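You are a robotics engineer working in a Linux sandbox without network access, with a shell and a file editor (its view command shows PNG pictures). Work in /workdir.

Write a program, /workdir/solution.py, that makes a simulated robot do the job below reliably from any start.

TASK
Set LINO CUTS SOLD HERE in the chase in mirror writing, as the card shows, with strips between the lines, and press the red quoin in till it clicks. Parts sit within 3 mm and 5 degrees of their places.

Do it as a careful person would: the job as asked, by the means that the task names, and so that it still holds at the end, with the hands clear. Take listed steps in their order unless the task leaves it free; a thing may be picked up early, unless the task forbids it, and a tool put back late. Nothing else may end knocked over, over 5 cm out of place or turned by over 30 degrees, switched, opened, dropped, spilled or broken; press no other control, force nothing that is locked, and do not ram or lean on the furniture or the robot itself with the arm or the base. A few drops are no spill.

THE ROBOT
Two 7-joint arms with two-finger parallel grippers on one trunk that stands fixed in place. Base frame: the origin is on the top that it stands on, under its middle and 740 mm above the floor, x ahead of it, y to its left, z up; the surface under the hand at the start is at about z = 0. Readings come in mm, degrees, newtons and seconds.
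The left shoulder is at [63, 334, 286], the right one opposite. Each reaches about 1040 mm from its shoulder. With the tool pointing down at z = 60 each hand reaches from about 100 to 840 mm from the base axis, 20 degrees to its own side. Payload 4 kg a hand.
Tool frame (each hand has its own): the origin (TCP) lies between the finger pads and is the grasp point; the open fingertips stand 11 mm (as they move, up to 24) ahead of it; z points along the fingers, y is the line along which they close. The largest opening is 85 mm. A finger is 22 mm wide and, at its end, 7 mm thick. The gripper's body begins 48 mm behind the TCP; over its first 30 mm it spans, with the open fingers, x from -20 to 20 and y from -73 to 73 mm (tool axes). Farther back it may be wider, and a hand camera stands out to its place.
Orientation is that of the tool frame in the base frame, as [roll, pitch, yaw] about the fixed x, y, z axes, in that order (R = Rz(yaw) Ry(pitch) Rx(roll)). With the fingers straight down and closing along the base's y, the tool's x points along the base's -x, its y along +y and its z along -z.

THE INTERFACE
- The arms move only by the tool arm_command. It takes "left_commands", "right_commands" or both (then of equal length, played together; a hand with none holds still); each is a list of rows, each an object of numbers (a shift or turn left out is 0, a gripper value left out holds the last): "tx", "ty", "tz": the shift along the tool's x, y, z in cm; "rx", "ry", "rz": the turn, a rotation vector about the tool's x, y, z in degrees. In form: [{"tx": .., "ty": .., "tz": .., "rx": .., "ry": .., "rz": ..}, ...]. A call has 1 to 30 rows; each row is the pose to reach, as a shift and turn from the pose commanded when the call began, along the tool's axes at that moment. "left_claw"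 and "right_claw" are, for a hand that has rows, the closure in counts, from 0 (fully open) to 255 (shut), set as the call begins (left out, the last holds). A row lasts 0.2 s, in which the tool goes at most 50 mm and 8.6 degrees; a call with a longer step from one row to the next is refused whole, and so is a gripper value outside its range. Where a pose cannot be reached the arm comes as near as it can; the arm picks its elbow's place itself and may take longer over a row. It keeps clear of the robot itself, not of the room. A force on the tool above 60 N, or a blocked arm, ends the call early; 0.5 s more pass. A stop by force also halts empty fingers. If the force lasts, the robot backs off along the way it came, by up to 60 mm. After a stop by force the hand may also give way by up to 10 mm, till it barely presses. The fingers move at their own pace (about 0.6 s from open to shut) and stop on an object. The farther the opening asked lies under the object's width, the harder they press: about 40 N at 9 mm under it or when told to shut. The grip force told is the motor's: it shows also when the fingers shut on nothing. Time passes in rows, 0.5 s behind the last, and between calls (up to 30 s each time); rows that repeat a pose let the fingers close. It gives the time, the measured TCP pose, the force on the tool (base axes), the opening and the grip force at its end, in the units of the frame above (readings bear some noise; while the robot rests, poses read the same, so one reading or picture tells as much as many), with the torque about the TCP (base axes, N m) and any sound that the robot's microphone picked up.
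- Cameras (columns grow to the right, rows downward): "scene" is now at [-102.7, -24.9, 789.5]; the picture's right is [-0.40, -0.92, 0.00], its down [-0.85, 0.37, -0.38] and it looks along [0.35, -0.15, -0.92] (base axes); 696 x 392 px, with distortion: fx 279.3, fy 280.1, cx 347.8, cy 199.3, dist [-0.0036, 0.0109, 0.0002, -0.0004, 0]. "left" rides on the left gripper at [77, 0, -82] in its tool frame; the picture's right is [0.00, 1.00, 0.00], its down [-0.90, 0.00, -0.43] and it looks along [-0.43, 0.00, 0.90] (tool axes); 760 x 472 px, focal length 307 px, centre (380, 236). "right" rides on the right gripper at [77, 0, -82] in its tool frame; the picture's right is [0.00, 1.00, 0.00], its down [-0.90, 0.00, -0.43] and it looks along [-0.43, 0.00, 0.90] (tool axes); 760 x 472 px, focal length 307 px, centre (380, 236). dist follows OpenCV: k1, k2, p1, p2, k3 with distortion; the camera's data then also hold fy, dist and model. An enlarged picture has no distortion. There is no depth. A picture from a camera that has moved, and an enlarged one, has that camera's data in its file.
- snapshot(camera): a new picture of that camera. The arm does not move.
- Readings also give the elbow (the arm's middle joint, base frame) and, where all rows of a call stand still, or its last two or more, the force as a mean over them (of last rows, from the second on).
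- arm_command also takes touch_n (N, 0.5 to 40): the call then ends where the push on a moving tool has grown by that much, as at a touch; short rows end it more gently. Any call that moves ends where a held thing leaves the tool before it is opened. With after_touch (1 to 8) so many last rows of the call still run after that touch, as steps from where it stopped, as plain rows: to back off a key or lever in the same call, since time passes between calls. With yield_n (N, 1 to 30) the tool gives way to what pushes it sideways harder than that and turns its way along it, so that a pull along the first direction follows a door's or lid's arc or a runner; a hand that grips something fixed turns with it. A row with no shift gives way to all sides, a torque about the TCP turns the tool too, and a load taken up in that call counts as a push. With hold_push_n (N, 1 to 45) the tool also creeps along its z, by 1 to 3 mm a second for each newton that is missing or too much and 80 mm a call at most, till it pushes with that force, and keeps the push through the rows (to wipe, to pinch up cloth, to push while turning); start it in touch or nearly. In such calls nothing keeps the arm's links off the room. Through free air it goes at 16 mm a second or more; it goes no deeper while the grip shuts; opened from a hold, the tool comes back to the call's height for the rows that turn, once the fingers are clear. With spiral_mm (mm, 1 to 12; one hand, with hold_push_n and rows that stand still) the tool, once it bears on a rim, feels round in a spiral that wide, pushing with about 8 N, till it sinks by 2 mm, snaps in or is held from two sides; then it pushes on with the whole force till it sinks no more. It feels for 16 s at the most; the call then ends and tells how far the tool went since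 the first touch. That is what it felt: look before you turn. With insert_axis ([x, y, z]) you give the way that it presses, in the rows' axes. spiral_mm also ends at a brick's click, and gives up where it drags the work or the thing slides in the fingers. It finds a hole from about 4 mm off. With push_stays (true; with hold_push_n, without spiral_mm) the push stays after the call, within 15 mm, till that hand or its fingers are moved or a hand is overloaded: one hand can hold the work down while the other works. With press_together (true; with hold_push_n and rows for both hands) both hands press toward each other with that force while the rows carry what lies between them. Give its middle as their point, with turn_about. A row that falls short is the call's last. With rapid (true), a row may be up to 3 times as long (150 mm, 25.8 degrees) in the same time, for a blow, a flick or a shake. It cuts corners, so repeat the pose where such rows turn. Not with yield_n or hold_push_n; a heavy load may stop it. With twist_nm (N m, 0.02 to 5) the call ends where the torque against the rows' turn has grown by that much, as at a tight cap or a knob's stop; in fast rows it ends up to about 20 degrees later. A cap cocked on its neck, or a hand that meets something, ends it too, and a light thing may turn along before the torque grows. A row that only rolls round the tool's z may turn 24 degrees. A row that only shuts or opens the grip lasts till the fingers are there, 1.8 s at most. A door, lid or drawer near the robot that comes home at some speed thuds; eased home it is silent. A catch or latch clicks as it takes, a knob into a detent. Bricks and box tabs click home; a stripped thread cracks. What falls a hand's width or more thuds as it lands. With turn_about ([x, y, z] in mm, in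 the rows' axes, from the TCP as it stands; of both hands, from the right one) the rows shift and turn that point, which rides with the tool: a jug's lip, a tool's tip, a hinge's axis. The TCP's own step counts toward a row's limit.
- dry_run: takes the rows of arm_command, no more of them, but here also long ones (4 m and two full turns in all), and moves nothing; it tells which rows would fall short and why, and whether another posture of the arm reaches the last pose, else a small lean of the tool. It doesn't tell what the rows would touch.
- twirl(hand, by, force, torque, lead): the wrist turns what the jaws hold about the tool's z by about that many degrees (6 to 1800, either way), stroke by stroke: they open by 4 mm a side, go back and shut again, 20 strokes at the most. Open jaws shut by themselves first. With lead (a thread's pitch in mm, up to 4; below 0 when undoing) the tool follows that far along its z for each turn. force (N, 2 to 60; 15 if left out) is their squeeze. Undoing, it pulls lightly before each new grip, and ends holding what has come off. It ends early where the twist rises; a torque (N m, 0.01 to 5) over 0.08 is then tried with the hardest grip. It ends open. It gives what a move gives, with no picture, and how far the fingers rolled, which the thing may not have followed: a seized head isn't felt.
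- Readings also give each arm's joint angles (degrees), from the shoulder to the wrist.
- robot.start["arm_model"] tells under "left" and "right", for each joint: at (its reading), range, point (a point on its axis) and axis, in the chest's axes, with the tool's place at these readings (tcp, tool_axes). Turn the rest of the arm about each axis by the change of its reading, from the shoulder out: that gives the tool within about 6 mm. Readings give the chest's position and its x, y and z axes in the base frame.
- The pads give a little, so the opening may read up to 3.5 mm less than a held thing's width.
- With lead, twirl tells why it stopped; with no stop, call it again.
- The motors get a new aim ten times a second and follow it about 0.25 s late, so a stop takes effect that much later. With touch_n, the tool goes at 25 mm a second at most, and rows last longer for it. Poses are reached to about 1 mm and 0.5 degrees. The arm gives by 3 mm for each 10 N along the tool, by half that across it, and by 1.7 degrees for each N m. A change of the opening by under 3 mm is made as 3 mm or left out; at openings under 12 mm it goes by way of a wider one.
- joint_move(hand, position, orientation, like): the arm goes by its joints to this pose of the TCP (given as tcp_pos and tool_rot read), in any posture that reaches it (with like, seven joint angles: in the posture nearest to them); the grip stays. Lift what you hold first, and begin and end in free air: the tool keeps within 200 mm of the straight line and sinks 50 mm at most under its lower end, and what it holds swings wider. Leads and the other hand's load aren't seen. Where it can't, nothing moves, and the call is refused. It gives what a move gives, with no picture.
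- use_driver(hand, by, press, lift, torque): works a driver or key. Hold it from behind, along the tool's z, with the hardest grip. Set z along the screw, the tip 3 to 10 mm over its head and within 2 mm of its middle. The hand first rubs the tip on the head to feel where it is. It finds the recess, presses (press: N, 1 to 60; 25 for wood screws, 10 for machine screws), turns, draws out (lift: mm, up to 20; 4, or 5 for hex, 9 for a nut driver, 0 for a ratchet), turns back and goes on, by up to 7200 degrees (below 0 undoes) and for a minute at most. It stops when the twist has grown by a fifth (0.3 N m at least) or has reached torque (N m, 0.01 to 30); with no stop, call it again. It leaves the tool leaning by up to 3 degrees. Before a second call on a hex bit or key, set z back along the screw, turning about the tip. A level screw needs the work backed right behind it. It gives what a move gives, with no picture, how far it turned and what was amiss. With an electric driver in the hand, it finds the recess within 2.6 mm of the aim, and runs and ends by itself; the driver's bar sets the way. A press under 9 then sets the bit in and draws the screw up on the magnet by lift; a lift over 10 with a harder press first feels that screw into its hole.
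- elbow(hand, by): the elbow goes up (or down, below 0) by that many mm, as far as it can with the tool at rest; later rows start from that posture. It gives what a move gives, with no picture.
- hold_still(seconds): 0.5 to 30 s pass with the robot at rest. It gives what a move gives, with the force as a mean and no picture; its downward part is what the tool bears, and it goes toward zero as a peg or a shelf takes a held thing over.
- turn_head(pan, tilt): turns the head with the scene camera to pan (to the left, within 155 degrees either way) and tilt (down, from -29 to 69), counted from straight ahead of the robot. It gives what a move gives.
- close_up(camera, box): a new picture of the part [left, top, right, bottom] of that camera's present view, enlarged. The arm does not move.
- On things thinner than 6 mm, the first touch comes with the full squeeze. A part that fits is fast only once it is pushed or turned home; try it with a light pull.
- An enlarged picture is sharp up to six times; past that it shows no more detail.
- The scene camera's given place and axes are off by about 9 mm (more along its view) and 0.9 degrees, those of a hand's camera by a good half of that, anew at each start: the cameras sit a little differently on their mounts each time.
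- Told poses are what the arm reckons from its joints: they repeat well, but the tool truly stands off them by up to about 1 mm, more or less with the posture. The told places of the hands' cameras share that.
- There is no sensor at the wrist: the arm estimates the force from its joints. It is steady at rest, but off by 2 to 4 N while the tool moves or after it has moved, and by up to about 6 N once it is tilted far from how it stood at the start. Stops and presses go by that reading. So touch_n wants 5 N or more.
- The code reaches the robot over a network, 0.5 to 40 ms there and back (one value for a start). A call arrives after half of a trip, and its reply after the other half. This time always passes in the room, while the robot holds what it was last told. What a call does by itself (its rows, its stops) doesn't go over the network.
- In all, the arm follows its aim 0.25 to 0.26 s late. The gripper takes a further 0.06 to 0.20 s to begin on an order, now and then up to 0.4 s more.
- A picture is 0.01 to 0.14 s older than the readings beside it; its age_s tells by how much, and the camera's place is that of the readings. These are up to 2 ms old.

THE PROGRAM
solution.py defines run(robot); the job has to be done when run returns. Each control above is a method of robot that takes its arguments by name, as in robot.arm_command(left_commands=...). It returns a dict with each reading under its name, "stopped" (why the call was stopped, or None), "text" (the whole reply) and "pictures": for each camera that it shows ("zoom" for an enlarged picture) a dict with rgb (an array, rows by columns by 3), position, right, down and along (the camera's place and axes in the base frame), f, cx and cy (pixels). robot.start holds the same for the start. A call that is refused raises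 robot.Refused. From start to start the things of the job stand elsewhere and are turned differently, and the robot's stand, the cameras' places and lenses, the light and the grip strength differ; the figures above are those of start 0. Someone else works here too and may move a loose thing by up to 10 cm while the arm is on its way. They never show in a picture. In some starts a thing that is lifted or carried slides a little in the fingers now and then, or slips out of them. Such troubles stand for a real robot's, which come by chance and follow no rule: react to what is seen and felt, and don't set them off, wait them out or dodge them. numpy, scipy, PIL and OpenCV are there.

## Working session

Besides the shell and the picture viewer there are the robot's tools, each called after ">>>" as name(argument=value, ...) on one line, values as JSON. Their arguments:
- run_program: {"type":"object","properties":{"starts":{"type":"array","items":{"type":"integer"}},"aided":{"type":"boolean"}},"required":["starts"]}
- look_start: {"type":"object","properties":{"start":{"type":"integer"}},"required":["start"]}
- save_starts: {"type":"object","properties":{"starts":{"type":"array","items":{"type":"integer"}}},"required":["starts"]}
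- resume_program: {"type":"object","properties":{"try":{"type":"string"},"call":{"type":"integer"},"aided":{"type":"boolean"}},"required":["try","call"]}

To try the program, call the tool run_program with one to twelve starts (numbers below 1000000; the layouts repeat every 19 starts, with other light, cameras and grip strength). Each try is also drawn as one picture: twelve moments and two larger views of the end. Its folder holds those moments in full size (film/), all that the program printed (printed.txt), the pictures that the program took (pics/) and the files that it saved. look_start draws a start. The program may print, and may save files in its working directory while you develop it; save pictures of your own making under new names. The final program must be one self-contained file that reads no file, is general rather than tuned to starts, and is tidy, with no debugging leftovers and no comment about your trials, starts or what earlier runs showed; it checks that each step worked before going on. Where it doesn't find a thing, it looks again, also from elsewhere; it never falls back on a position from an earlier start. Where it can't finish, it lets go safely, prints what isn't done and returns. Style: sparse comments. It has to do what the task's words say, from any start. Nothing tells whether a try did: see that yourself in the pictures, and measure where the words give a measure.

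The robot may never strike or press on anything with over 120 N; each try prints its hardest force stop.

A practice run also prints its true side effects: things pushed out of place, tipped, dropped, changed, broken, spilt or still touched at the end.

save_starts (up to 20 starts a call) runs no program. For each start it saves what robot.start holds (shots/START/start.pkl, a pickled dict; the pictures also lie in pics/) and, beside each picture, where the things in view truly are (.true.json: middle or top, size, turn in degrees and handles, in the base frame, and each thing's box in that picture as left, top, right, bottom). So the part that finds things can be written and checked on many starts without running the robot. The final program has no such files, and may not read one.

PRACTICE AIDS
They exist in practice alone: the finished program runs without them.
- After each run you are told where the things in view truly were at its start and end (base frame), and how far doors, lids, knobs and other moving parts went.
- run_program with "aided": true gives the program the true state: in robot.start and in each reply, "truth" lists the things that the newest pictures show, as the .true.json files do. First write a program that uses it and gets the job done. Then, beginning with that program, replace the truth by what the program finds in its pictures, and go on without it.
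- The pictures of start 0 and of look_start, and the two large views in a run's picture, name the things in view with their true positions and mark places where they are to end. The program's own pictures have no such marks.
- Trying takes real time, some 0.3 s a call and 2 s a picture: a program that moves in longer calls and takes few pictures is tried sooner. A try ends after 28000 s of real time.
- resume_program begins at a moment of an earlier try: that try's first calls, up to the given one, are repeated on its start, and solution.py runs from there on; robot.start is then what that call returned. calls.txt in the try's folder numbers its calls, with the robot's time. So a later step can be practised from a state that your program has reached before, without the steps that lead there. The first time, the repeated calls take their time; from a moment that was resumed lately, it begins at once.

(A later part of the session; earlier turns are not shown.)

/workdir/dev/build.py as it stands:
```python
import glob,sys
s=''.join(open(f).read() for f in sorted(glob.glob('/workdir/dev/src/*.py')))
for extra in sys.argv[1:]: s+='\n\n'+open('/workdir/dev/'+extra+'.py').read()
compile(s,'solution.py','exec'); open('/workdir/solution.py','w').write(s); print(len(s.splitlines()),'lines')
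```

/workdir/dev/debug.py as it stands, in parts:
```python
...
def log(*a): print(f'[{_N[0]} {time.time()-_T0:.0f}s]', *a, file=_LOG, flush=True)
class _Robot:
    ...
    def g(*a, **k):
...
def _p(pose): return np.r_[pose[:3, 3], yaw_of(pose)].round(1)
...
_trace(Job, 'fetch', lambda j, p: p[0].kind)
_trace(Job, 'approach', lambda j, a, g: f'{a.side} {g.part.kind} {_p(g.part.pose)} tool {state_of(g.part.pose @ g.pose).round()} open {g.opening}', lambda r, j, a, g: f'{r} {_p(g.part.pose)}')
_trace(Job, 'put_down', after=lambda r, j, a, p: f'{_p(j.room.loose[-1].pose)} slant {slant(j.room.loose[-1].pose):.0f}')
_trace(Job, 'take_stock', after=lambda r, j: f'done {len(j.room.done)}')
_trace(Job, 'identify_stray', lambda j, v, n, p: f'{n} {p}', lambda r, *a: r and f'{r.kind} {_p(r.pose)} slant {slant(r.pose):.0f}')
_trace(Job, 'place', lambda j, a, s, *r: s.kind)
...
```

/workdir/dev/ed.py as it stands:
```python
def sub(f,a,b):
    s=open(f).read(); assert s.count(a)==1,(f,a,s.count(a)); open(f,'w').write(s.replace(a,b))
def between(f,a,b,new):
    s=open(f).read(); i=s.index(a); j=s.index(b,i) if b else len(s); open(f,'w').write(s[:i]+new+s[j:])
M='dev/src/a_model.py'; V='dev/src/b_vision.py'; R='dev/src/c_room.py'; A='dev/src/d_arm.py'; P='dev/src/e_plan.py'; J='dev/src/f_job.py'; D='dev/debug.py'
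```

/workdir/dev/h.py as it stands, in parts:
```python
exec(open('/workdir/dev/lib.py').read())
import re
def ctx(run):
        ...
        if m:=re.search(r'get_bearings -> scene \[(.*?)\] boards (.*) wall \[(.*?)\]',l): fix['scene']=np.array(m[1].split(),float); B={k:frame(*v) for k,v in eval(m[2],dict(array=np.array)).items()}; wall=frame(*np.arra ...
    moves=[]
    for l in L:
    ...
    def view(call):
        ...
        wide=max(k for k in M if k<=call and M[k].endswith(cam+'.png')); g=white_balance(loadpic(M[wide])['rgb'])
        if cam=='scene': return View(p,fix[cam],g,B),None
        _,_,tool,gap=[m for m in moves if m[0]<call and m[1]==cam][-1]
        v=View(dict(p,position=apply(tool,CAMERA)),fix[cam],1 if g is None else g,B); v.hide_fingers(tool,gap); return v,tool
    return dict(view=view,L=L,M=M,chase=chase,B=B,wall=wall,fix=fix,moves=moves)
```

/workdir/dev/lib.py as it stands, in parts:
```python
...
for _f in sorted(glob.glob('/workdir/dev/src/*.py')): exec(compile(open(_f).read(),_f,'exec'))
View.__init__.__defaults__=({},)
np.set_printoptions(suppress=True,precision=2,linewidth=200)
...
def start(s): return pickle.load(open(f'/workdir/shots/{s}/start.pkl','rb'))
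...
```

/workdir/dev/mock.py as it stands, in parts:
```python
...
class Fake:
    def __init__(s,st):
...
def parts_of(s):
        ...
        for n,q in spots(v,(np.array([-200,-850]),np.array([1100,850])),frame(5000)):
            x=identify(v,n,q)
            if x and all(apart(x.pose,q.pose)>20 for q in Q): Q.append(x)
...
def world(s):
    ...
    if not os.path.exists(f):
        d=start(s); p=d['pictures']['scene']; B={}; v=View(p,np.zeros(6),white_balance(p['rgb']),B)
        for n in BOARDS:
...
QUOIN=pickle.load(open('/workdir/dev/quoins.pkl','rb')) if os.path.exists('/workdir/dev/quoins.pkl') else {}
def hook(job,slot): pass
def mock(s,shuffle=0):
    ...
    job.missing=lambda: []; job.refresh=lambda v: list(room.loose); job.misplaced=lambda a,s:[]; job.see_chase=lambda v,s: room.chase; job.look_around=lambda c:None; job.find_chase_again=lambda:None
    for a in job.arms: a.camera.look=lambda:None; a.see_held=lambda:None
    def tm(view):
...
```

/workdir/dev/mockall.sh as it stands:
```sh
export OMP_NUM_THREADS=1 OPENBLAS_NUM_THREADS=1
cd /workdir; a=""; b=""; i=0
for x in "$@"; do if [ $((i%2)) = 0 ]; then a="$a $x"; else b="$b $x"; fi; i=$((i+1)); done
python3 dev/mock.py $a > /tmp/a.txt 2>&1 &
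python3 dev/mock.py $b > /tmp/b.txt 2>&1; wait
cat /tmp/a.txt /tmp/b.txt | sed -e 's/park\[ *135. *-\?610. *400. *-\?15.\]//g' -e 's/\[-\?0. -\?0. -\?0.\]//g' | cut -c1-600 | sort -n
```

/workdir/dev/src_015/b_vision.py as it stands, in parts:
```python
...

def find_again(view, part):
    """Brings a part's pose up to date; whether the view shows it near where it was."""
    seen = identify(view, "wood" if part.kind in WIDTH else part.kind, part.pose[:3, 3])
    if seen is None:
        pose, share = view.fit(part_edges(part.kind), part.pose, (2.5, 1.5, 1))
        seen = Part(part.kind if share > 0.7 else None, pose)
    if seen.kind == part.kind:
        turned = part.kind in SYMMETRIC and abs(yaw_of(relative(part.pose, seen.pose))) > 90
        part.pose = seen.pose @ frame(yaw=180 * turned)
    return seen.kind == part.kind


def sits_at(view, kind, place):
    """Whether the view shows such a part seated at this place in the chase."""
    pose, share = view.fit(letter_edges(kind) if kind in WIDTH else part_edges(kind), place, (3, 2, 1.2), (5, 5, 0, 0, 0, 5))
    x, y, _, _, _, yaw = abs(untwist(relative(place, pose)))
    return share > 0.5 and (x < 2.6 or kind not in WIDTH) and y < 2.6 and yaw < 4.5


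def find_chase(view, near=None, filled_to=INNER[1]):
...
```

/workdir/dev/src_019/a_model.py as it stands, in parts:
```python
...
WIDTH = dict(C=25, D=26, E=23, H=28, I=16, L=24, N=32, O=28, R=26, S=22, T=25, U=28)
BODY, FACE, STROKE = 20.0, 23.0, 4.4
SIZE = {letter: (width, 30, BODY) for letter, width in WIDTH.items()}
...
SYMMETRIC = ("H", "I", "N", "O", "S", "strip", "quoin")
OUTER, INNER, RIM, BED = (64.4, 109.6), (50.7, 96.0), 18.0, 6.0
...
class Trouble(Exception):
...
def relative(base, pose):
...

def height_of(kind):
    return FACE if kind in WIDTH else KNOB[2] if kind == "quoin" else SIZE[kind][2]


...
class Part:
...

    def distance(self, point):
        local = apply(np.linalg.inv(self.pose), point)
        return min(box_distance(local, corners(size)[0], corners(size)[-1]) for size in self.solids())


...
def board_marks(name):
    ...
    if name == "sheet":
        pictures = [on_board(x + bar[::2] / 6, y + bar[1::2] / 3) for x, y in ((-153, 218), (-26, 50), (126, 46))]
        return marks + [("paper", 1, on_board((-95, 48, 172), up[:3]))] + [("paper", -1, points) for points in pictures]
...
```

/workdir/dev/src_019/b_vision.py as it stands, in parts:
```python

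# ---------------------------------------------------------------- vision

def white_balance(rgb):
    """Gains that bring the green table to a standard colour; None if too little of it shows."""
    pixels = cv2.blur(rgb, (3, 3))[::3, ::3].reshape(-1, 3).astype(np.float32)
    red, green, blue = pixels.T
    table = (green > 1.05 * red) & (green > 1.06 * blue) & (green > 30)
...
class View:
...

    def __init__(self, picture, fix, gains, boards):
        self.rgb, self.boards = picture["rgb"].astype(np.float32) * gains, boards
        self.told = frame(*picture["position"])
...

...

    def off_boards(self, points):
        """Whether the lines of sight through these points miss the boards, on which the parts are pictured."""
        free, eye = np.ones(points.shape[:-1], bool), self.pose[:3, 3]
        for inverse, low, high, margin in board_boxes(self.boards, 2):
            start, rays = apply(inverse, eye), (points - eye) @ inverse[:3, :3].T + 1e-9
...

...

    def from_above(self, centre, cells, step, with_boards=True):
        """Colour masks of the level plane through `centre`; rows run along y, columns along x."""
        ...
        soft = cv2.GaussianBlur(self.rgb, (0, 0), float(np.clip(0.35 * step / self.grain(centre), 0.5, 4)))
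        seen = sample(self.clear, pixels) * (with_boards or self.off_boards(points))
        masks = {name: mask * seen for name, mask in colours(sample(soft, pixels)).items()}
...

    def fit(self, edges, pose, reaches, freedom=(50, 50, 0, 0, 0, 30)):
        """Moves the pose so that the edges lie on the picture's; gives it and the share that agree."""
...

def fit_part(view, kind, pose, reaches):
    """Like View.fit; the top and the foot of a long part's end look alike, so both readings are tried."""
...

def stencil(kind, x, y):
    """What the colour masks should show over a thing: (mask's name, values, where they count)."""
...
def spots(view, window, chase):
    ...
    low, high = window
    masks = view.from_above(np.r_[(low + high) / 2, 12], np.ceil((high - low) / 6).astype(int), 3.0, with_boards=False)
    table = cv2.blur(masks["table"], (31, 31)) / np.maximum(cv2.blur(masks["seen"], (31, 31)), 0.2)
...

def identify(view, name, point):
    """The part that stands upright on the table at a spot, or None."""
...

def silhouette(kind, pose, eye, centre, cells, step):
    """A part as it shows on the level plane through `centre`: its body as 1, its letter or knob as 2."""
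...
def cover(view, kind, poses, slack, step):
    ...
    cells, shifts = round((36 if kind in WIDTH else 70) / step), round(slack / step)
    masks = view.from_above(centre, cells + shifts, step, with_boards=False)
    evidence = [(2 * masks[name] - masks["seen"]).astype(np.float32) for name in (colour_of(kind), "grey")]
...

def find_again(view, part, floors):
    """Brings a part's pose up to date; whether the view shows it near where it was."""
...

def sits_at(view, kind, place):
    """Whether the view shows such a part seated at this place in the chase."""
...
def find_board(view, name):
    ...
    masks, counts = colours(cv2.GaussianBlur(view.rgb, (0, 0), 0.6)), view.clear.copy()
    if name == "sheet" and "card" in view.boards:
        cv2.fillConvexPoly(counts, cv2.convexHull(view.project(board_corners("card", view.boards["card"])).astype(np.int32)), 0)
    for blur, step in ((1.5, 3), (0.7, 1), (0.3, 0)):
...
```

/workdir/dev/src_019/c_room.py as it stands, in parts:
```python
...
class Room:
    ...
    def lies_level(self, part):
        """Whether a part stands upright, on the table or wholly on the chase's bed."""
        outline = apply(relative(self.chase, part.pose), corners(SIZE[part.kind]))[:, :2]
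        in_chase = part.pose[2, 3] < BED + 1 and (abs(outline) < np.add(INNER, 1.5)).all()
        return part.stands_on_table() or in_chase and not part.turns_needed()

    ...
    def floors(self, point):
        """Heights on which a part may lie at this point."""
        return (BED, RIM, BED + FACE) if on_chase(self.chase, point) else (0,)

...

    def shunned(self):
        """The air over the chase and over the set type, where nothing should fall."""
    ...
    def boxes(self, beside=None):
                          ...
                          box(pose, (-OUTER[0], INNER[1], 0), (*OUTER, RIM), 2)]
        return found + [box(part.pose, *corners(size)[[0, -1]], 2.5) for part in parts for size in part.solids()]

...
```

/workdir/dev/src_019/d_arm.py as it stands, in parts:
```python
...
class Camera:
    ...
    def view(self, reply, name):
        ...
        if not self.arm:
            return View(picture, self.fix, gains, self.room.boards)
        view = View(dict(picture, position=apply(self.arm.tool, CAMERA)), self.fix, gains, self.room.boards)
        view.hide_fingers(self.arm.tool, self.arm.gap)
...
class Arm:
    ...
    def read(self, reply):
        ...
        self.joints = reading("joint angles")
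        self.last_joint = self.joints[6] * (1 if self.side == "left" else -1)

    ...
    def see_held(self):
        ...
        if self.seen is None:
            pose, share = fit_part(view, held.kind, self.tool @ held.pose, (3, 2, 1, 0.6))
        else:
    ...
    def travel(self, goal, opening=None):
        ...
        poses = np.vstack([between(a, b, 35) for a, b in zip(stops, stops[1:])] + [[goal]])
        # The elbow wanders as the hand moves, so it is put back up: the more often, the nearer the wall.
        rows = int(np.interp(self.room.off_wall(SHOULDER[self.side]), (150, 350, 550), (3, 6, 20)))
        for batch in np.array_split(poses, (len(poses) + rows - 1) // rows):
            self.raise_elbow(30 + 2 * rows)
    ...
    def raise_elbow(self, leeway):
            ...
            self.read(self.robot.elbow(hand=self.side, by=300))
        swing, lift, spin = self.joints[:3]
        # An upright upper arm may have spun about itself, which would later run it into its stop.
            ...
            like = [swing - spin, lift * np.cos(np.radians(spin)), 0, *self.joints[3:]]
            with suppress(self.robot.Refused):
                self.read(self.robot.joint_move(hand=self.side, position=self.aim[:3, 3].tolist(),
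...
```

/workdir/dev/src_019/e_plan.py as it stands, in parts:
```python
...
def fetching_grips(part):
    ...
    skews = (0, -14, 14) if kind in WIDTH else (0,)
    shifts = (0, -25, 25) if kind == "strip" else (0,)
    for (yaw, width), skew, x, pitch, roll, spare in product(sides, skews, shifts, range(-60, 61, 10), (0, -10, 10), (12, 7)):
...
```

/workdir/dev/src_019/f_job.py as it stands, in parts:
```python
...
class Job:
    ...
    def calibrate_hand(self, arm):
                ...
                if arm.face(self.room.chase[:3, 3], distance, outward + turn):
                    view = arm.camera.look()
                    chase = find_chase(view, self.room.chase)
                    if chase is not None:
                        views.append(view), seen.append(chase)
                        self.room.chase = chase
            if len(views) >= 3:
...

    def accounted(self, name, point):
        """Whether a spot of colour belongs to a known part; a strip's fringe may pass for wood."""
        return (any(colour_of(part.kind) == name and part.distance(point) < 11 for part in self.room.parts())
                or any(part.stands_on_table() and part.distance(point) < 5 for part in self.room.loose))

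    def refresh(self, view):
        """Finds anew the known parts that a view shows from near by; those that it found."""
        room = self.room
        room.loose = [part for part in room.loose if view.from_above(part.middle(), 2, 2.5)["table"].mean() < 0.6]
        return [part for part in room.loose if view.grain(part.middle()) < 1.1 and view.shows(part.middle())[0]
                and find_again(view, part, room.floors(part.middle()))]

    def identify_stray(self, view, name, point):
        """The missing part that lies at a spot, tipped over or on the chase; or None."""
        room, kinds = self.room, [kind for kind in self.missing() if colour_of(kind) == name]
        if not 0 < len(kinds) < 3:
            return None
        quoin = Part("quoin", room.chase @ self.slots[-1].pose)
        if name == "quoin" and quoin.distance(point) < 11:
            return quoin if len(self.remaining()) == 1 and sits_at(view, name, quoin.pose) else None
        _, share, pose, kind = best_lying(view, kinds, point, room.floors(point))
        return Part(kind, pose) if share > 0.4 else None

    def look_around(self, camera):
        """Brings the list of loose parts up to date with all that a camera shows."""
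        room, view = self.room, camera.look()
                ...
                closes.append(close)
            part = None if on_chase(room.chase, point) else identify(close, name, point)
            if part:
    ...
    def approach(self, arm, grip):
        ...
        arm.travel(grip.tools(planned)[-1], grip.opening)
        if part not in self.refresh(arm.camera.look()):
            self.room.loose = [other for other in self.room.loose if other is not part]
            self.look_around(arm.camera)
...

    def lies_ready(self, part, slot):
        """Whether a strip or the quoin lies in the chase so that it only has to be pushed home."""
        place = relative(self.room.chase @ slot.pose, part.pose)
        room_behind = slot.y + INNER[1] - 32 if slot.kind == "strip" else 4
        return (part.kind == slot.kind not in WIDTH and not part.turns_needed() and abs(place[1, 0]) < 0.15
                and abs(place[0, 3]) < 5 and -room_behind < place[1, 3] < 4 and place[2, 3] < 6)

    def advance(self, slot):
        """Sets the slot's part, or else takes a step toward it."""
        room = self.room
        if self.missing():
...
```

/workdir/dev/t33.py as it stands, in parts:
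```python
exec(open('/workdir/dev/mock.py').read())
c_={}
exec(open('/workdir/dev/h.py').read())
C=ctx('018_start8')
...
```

```bash
cd /workdir; cat > /tmp/e.py <<'EOF'
exec(open('dev/ed.py').read())
# model
sub(M,'''def height_of(kind):''','''def kinds_of(colour):
    return tuple(kind for kind in SIZE if colour_of(kind) == colour)


def height_of(kind):''')
sub(M,'''    def distance(self, point):
        local = apply(np.linalg.inv(self.pose), point)
        return min(box_distance(local, corners(size)[0], corners(size)[-1]) for size in self.solids())
''','''    def boxes(self, margin):
        return [box(self.pose, *corners(size)[[0, -1]], margin) for size in self.solids()]

    def outline(self):
        return apply(self.pose, corners(SIZE[self.kind]))

    def distance(self, point):
        return min(box_distance(apply(inverse, point), low, high) for inverse, low, high, _ in self.boxes(0))
''')
# vision
sub(V,'''    def __init__(self, picture, fix, gains, boards):
        self.rgb, self.boards = picture["rgb"].astype(np.float32) * gains, boards''','''    def __init__(self, picture, fix, gains, room):
        self.rgb, self.room = picture["rgb"].astype(np.float32) * gains, room''')
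sub(V,'''    def off_boards(self, points):
        """Whether the lines of sight through these points miss the boards, on which the parts are pictured."""
        free, eye = np.ones(points.shape[:-1], bool), self.pose[:3, 3]
        for inverse, low, high, margin in board_boxes(self.boards, 2):''','''    def unscreened(self, points):
        """Whether the lines of sight through these points miss all that could hide a loose part or pass for one."""
        free, eye = np.ones(points.shape[:-1], bool), self.pose[:3, 3]
        for inverse, low, high, margin in self.room.screens():''')
sub(V,"step, with_boards=True):","step, only_loose=False):")
sub(V,"(with_boards or self.off_boards(points))","(not only_loose or self.unscreened(points))")
sub(V,"3.0, with_boards=False)","3.0, only_loose=True)")
sub(V,"step, with_boards=False)","step, only_loose=True)")
sub(V,'''"card" in view.boards:
        cv2.fillConvexPoly(counts, cv2.convexHull(view.project(board_corners("card", view.boards["card"])).astype(np.int32)), 0)''','''"card" in view.room.boards:
        card = view.project(board_corners("card", view.room.boards["card"]))
        cv2.fillConvexPoly(counts, cv2.convexHull(card.astype(np.int32)), 0)''')
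sub(V,"def fit(self, edges, pose, reaches, freedom=(50, 50, 0, 0, 0, 30)):","def fit(self, edges, pose, reaches, freedom=LEVEL):")
sub(V,'''# ---------------------------------------------------------------- vision
''','''# ---------------------------------------------------------------- vision

# How far a fitted pose may shift and turn.
LEVEL, ASKEW, GRIPPED = (15, 15, 0, 0, 0, 30), (15, 15, 12, 20, 20, 30), (5, 1.5, 0, 0, 0, 5)

''')
between(V,'def fit_part(','def stencil(','''def fit_part(view, kind, pose, reaches, freedom):
    """Like View.fit; the top and the foot of a long part's end look alike, so both readings are tried."""
    edges = part_edges(kind)
    pose, share = view.fit(edges, pose, reaches, freedom)
    if kind in WIDTH:
        return pose, share
    fits = [view.fit(edges, pose @ frame(x=shift), (1.2, reaches[-1]), freedom) for shift in (0, -1.6, 1.6, -3.2, 3.2)]
    return max(fits, key=lambda fit: fit[1])


''')
between(V,'def identify(','def silhouette(','''def identify(view, kinds, point, floor=0):
    """The part of one of these kinds that stands face up at a spot, or None; on the chase it may be askew."""
    if kinds == ("quoin",):
        _, share, pose, kind = best_lying(view, kinds, point, (floor,))
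        likely, reaches = share > 0.35 and slant(pose) < 45, (4, 2, 1.2)
    else:
        height, window, reaches = (7, (66, 48, 3.0), (7, 4, 2, 1.2)) if "strip" in kinds else (21.5, (21, 13.5, 1.5), (2.5, 1.5, 1))
        kind, pose, score = match(view, kinds, np.r_[point[:2], floor + height], *window)
        likely, pose = score > (0.3 if floor else 0.55), frame(z=floor) @ pose
    if not likely:
        return None
    poses = [pose @ frame(yaw=yaw) for yaw in (range(0, 180, 30) if kind == "O" else [0])]
    fits = [fit_part(view, kind, pose, reaches, LEVEL) for pose in poses]
    fits += [fit_part(view, kind, pose, (4, *reaches), ASKEW) for pose in poses if floor]
    pose, share = max(fits, key=lambda fit: fit[1] + 0.1 * (abs(fit[0][2, 3] - floor) < 1e-3))
    x, y, z = SIZE[kind]
    whole = view.shows(apply(pose, [(i * x / 2, j * y / 3, z) for i, j in product((-1, 1), repeat=2)]))
    part = Part(kind, pose)
    if share < 0.55 or whole.sum() < 3 or any(other.distance(part.middle()) < 0 for other in view.room.set_parts()):
        return None
    return part


''')
between(V,'def find_again(','def sits_at(','''def find_again(view, part):
    """Brings a part's pose up to date; whether the view shows it near where it was."""
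    floors, seen = view.room.floors(part.middle()), None
    if floors[0] or not part.turns_needed():
        seen = identify(view, (part.kind,) if floors[0] else kinds_of(colour_of(part.kind)), part.middle(), floors[0])
    if seen is None and not part.stands_on_table():
        same, other = cover_near(view, part, 14), best_lying(view, [part.kind], part.middle(), floors)
        _, share, pose = other[:3] if other[0] > 1.04 * same[0] else same
        seen = Part(part.kind if share > 0.4 else None, pose)
    if seen is None:
        pose, share = view.fit(part_edges(part.kind), part.pose, (2.5, 1.5, 1))
        seen = Part(part.kind if share > 0.7 else None, pose)
    if seen.kind == part.kind:
        turned = part.kind in SYMMETRIC and relative(part.pose, seen.pose)[0, 0] < 0
        part.pose = seen.pose @ frame(yaw=180 * turned)
    return seen.kind == part.kind


''')
# room
sub(R,"outline = apply(relative(self.chase, part.pose), corners(SIZE[part.kind]))[:, :2]\n        in_chase = part.pose[2, 3] < BED + 1 and (abs(outline) < np.add(INNER, 1.5)).all()\n        return part.stands_on_table() or in_chase and not part.turns_needed()",
"outline = apply(np.linalg.inv(self.chase), part.outline())[:, :2]\n        in_chase = part.pose[2, 3] < BED + 1 and (abs(outline) < np.add(INNER, 1.5)).all()\n        return part.stands_on_table() or in_chase and slant(part.pose) < 1")
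sub(R,"return (BED, RIM, BED + FACE) if","return (BED, RIM) if")
sub(R,'''    def shunned(self):''','''    def screens(self):
        return board_boxes(self.boards, 2) + [solid for part in self.set_parts() for solid in part.boxes(1.5)]

    def shunned(self):''')
sub(R,"return found + [box(part.pose, *corners(size)[[0, -1]], 2.5) for part in parts for size in part.solids()]","return found + [solid for part in parts for solid in part.boxes(2.5)]")
# arm
sub(A,"gains, self.room.boards)\n        view = View(dict(picture, position=apply(self.arm.tool, CAMERA)), self.fix, gains, self.room.boards)","gains, self.room)\n        view = View(dict(picture, position=apply(self.arm.tool, CAMERA)), self.fix, gains, self.room)")
sub(A,"(3, 2, 1, 0.6))","(3, 2, 1, 0.6), GRIPPED)")
sub(A,'''        self.last_joint = self.joints[6] * (1 if self.side == "left" else -1)''','''        self.flipped = self.joints[5] < 0
        self.last_joint = wrap(self.joints[6] + 180 * self.flipped) * (1 if self.side == "left" else -1)''')
between(A,"        # The elbow wanders","        for batch in np.array_split(poses, (len(poses) + rows",'''        # The elbow wanders as the hand moves, so it is put back up: more often near the wall or with a leaning hand.
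        rows = int(np.interp(self.room.off_wall(SHOULDER[self.side]), (150, 350, 550), (3, 6, 20)))
        rows = min(rows, 5) if poses[:, 2, 2].max() > -0.9 else rows
''')
between(A,"        swing, lift, spin = self.joints[:3]","            with suppress",'''        swing, lift, spin, bend, roll, pitch, last = self.joints
        # An upright upper arm may have spun about itself, or the wrist flipped over; either would run into a stop.
        spun = abs(spin) > 80 and abs(lift) < 30
        if spun and self.tool[2, 3] > 130 or self.flipped and self.tool[2, 3] > 300:
            angles = Rotation.from_matrix(self.aim[:3, :3]).as_euler("xyz", degrees=True)
            roll, last = wrap(np.add((roll, last), 180 * self.flipped))
            like = [swing - spin, lift * np.cos(np.radians(spin)), 0, bend, roll, abs(pitch), last]
''')
# plan
sub(P,'''    shifts = (0, -25, 25) if kind == "strip" else (0,)''','''    shifts = (0, -25, 25) if kind == "strip" else (0,) if part.stands_on_table() else (0, -7, 7)''')
# job
between(J,"    def accounted(","    def look_around(",'''    def accounted(self, name, point):
        """Whether a spot of colour belongs to a known part; a strip's fringe may pass for wood."""
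        return any(part.distance(point) < (11 if colour_of(part.kind) == name else 5 if part.stands_on_table() else -99)
                   for part in self.room.loose)

    def refresh(self, view):
        """Finds anew the known parts that a view shows from near by; those that it found."""
        room = self.room
        room.loose = [part for part in room.loose if view.from_above(part.middle(), 2, 2.5)["table"].mean() < 0.6]
        return [part for part in room.loose
                if view.grain(part.middle()) < 1.1 and view.shows(part.middle())[0] and find_again(view, part)]

    def identify_stray(self, view, name, point):
        """The missing part that lies at a spot, tipped over or on the chase; or None."""
        room, kinds = self.room, tuple(kind for kind in self.missing() if colour_of(kind) == name)
        if not 0 < len(kinds) < 3:
            return None
        quoin, floors = Part("quoin", room.chase @ self.slots[-1].pose), room.floors(point)
        if name == "quoin" and quoin.distance(point) < 11:
            return quoin if len(self.remaining()) == 1 and sits_at(view, name, quoin.pose) else None
        face_up = floors[0] and identify(view, kinds, point, floors[0])
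        _, share, pose, kind = best_lying(view, kinds, point, floors)
        return face_up or (Part(kind, pose) if share > 0.4 else None)

''')
sub(J,"identify(close, name, point)","identify(close, kinds_of(name), point)")
sub(J,'''        if part not in self.refresh(arm.camera.look()):
''','''        view = arm.camera.look()
        found = part in self.refresh(view)
        hidden = part in self.room.loose and part.stands_on_table() and not view.unscreened(part.outline()).all()
        if not found and not hidden:
''')
between(J,"    def lies_ready(","    def advance(",'''    def lies_ready(self, part, slot):
        """Whether a part lies in its place, or in the chase so that it only has to be pushed home."""
        place = relative(self.room.chase @ slot.pose, part.pose)
        leeway = 2 if slot.kind in WIDTH else 4.5
        room_behind = slot.y + INNER[1] - 32 if slot.kind == "strip" else leeway
        square = (abs(place[0, 0]) if slot.kind in SYMMETRIC else place[0, 0]) > 1 - (leeway / 35) ** 2
        return (part.kind == slot.kind and square and slant(place) < 3 * leeway - 2
                and abs(place[0, 3]) < leeway and -room_behind < place[1, 3] < leeway and place[2, 3] < leeway + 1.5)

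''')
s=open('dev/lib.py').read()
s=s.replace("View.__init__.__defaults__=({},)","View.__init__.__defaults__=(Room(),)\ndef room_of(B):\n    r=Room(); r.boards=B; return r")
open('dev/lib.py','w').write(s)
s=open('dev/h.py').read()
s=s.replace("g,B),None","g,RM),None").replace("else g,B);","else g,RM);").replace("    moves=[]","    moves=[]; RM=room_of(B); RM.chase=chase; RM.wall=wall").replace("return dict(view=view,","return dict(room=RM,view=view,")
open('dev/h.py','w').write(s)
s=open('dev/mock.py').read()
s=s.replace("white_balance(p['rgb']),B)","white_balance(p['rgb']),room_of(B))").replace("identify(v,n,q)","identify(v,kinds_of(n),q)").replace("a.camera.look=lambda:None;","a.camera.look=lambda:Blind();").replace("def hook(job","class Blind:\n    def unscreened(s,p): return np.ones(1,bool)\ndef hook(job")
open('dev/mock.py','w').write(s)
sub(D,"freedom=(50, 50, 0, 0, 0, 30)):","freedom=LEVEL):")
sub(D,"f'{r.kind} {_p(r.pose)} slant {slant(r.pose):.0f}')","f'{r.kind} {_p(r.pose)} slant {slant(r.pose):.1f}')")
sub(D,"f'{r} {_p(g.part.pose)}')","f'{r} {_p(g.part.pose)} slant {slant(g.part.pose):.1f}')")
EOF
python3 /tmp/e.py; python3 dev/build.py debug; grep -n "Fit\|fit(" dev/src/*.py | cut -c1-190
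```

```text
1863 lines
dev/src/b_vision.py:119:    def fit(self, edges, pose, reaches, freedom=LEVEL):
dev/src/b_vision.py:129:            def misfit(vector):
dev/src/b_vision.py:133:                errors = misfit(change)
dev/src/b_vision.py:134:                jacobian = np.column_stack([(misfit(change + 0.01 * axis) - errors) / 0.01 for axis in np.eye(6)])
dev/src/b_vision.py:139:        agree = (abs(misfit(change)) < max(0.9, 0.45 / grain)).sum()
dev/src/b_vision.py:146:    pose, share = view.fit(edges, pose, reaches, freedom)
dev/src/b_vision.py:149:    fits = [view.fit(edges, pose @ frame(x=shift), (1.2, reaches[-1]), freedom) for shift in (0, -1.6, 1.6, -3.2, 3.2)]
dev/src/b_vision.py:302:        pose, share = view.fit(part_edges(part.kind), part.pose, (2.5, 1.5, 1))
dev/src/b_vision.py:320:    fits = [view.fit(letter_edges(kind), place @ frame(y=-back), (3, 2, 1.2), (5, 5, 0, 0, 0, 3)) for back in (0, 4)]
dev/src/b_vision.py:338:    pose, share = view.fit(chase_edges(filled_to), pose, (9, 5, 3, 1.5))
dev/src/b_vision.py:401:    poses = [view.fit(edges, pose, (4, 3, 1.5), (50, 50, 5, 1, 1, 30))[0] for view, pose in zip(views, seen)]
dev/src/b_vision.py:405:        def misfit(values):
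dev/src/b_vision.py:411:            errors = misfit(values)
dev/src/b_vision.py:417:        poses = [view.fit(edges, chase_at(unknown), (3, 1.5))[0] for view in views]
dev/src/b_vision.py:418:    return unknown[:6], chase_at(unknown), np.percentile(abs(misfit(unknown)), 75)
dev/src/d_arm.py:117:            fits = [view.fit(edges, frame(z=-slide) @ view.pose @ self.seen, (0.7, 0.6), (0.05, 0.2, 1, 0, 0.3, 0.3))
dev/src/f_job.py:334:        rough, _ = view.fit(edges, self.room.chase, (6, 3))
dev/src/f_job.py:335:        chase, share = view.fit(edges, rough, (2, 1.2), (5, 5, 0.3, 0.3, 0.3, 3))
```

```bash
cd /workdir; cat > dev/drops.py <<'EOF'
_ARM = {}
_place = Job.place; _travel = Arm.travel
def _drop_place(self, arm, slot, flip):
    if 'rng' not in _ARM:
        _ARM['rng'] = np.random.default_rng(int(self.robot.start['pictures']['scene']['rgb'].astype(int).sum()) % 100000)
        _ARM['slots'] = set(_ARM['rng'].choice(20, 4, replace=False).tolist())
    index = self.slots.index(slot)
    _ARM['on'] = index in _ARM['slots']; _ARM['slots'].discard(index)
    return _place(self, arm, slot, flip)
def _drop_travel(self, goal, opening=None):
    if not (self.held and _ARM.pop('on', False)): return _travel(self, goal, opening)
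    stops = self.route(goal, opening, self.room.shunned()) or self.route(goal, opening)
    poses = np.vstack([between(a, b, 8) for a, b in zip(stops, stops[1:])] + [[goal]])
    left = np.cumsum(np.linalg.norm(np.diff(poses[::-1, :3, 3], axis=0), axis=1))[::-1]
    d = _ARM['rng'].uniform(5, 90); cut = int(np.argmax(left < d))
    _travel(self, poses[cut], opening)
    kind = self.held.kind; where = relative(self.room.chase, self.tool @ self.held.pose)
    rest = list(poses[cut::3])[:6] + [goal]; rest = self.line([rest[-2]], 30)
    self.follow(rest, self.width + 8); self.held = None
    self.follow([self.aim] * 3, max(self.width - 12, 0))
    log('DROP', kind, round(d), _p(where))
    _ARM['report'] = kind
    raise Trouble(f'(injected) {kind} dropped')
Job.place = _drop_place; Arm.travel = _drop_travel
_stock = Job.take_stock
def _stock2(self):
    _stock(self)
    if self.robot.truth and _ARM.get('report'):
        kind = _ARM.pop('report')
        for t in self.robot.truth:
            n = t['name'].split()
            if (n[1].upper() == kind or n[1] == kind): log('TRUTH', t['name'], t['centre'], t.get('yaw'), relative(self.room.chase, frame(*t['centre']))[:3, 3].round())
Job.take_stock = _stock2
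EOF
python3 dev/build.py debug drops; rm -rf dev/src_020; cp -r dev/src dev/src_020; bash dev/mockall.sh 8 1 3:11 7:12
```

```text
1898 lines
1  [ 0. 30.  0.] park[164. 716. 380. -15.] park[ 164. -716.  380.   15.] cal5 cal5 rL rI lN lO ls rC/22 rC lU rT/10 rT rS rs rS/10 rS rO rL rD ls lH lE - - lq/30 lq | rows 2760 calls 319 cpu 23
3   park[164. 716. 380. -15.] park[ 164. -716.  380.   15.] cal5 cal5 - - rN rO/10 lO ls lC lU rT/30 lT lS ls lS/20 lS lO/45 rO/45 lO - rD ls lH/45 lH/45 lH lE/30 lE lR/45 lR - rq/30 lq | rows 3572 calls 496 cpu 71
7   park[164. 716. 380. -15.] park[ 164. -716.  380.   15.] cal5 cal5 rL lI/45 rI lN lO rs lC lU/45 lU lT rS ls rS lO/30 rO/45 lO rO/30 rO lL rD/10 rD ls ls/15 rs - rE/45 rE - - lq/45 lq | rows 3889 calls 517 cpu 71
8   park[164. 716. 380. -15.] park[ 164. -716.  380.   15.] cal5 cal5 lL/10 lL rO/14 rI/14 rI rN/10 rN rO ls lC lU rT/20 rT rS ls lS lO/40 lO - rD ls lH lE lR - lq/45 lq | rows 3084 calls 382 cpu 42
```

```bash
cd /workdir; ls runs | tail -3; tail -5 solution.py; wc -l solution.py
```

```text
019_start5
019_start6
019_start8
        kind = _ARM.pop('report')
        for t in self.robot.truth:
            n = t['name'].split()
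            if (n[1].upper() == kind or n[1] == kind): log('TRUTH', t['name'], t['centre'], t.get('yaw'), relative(self.room.chase, frame(*t['centre']))[:3, 3].round())
Job.take_stock = _stock2
1898 solution.py
```

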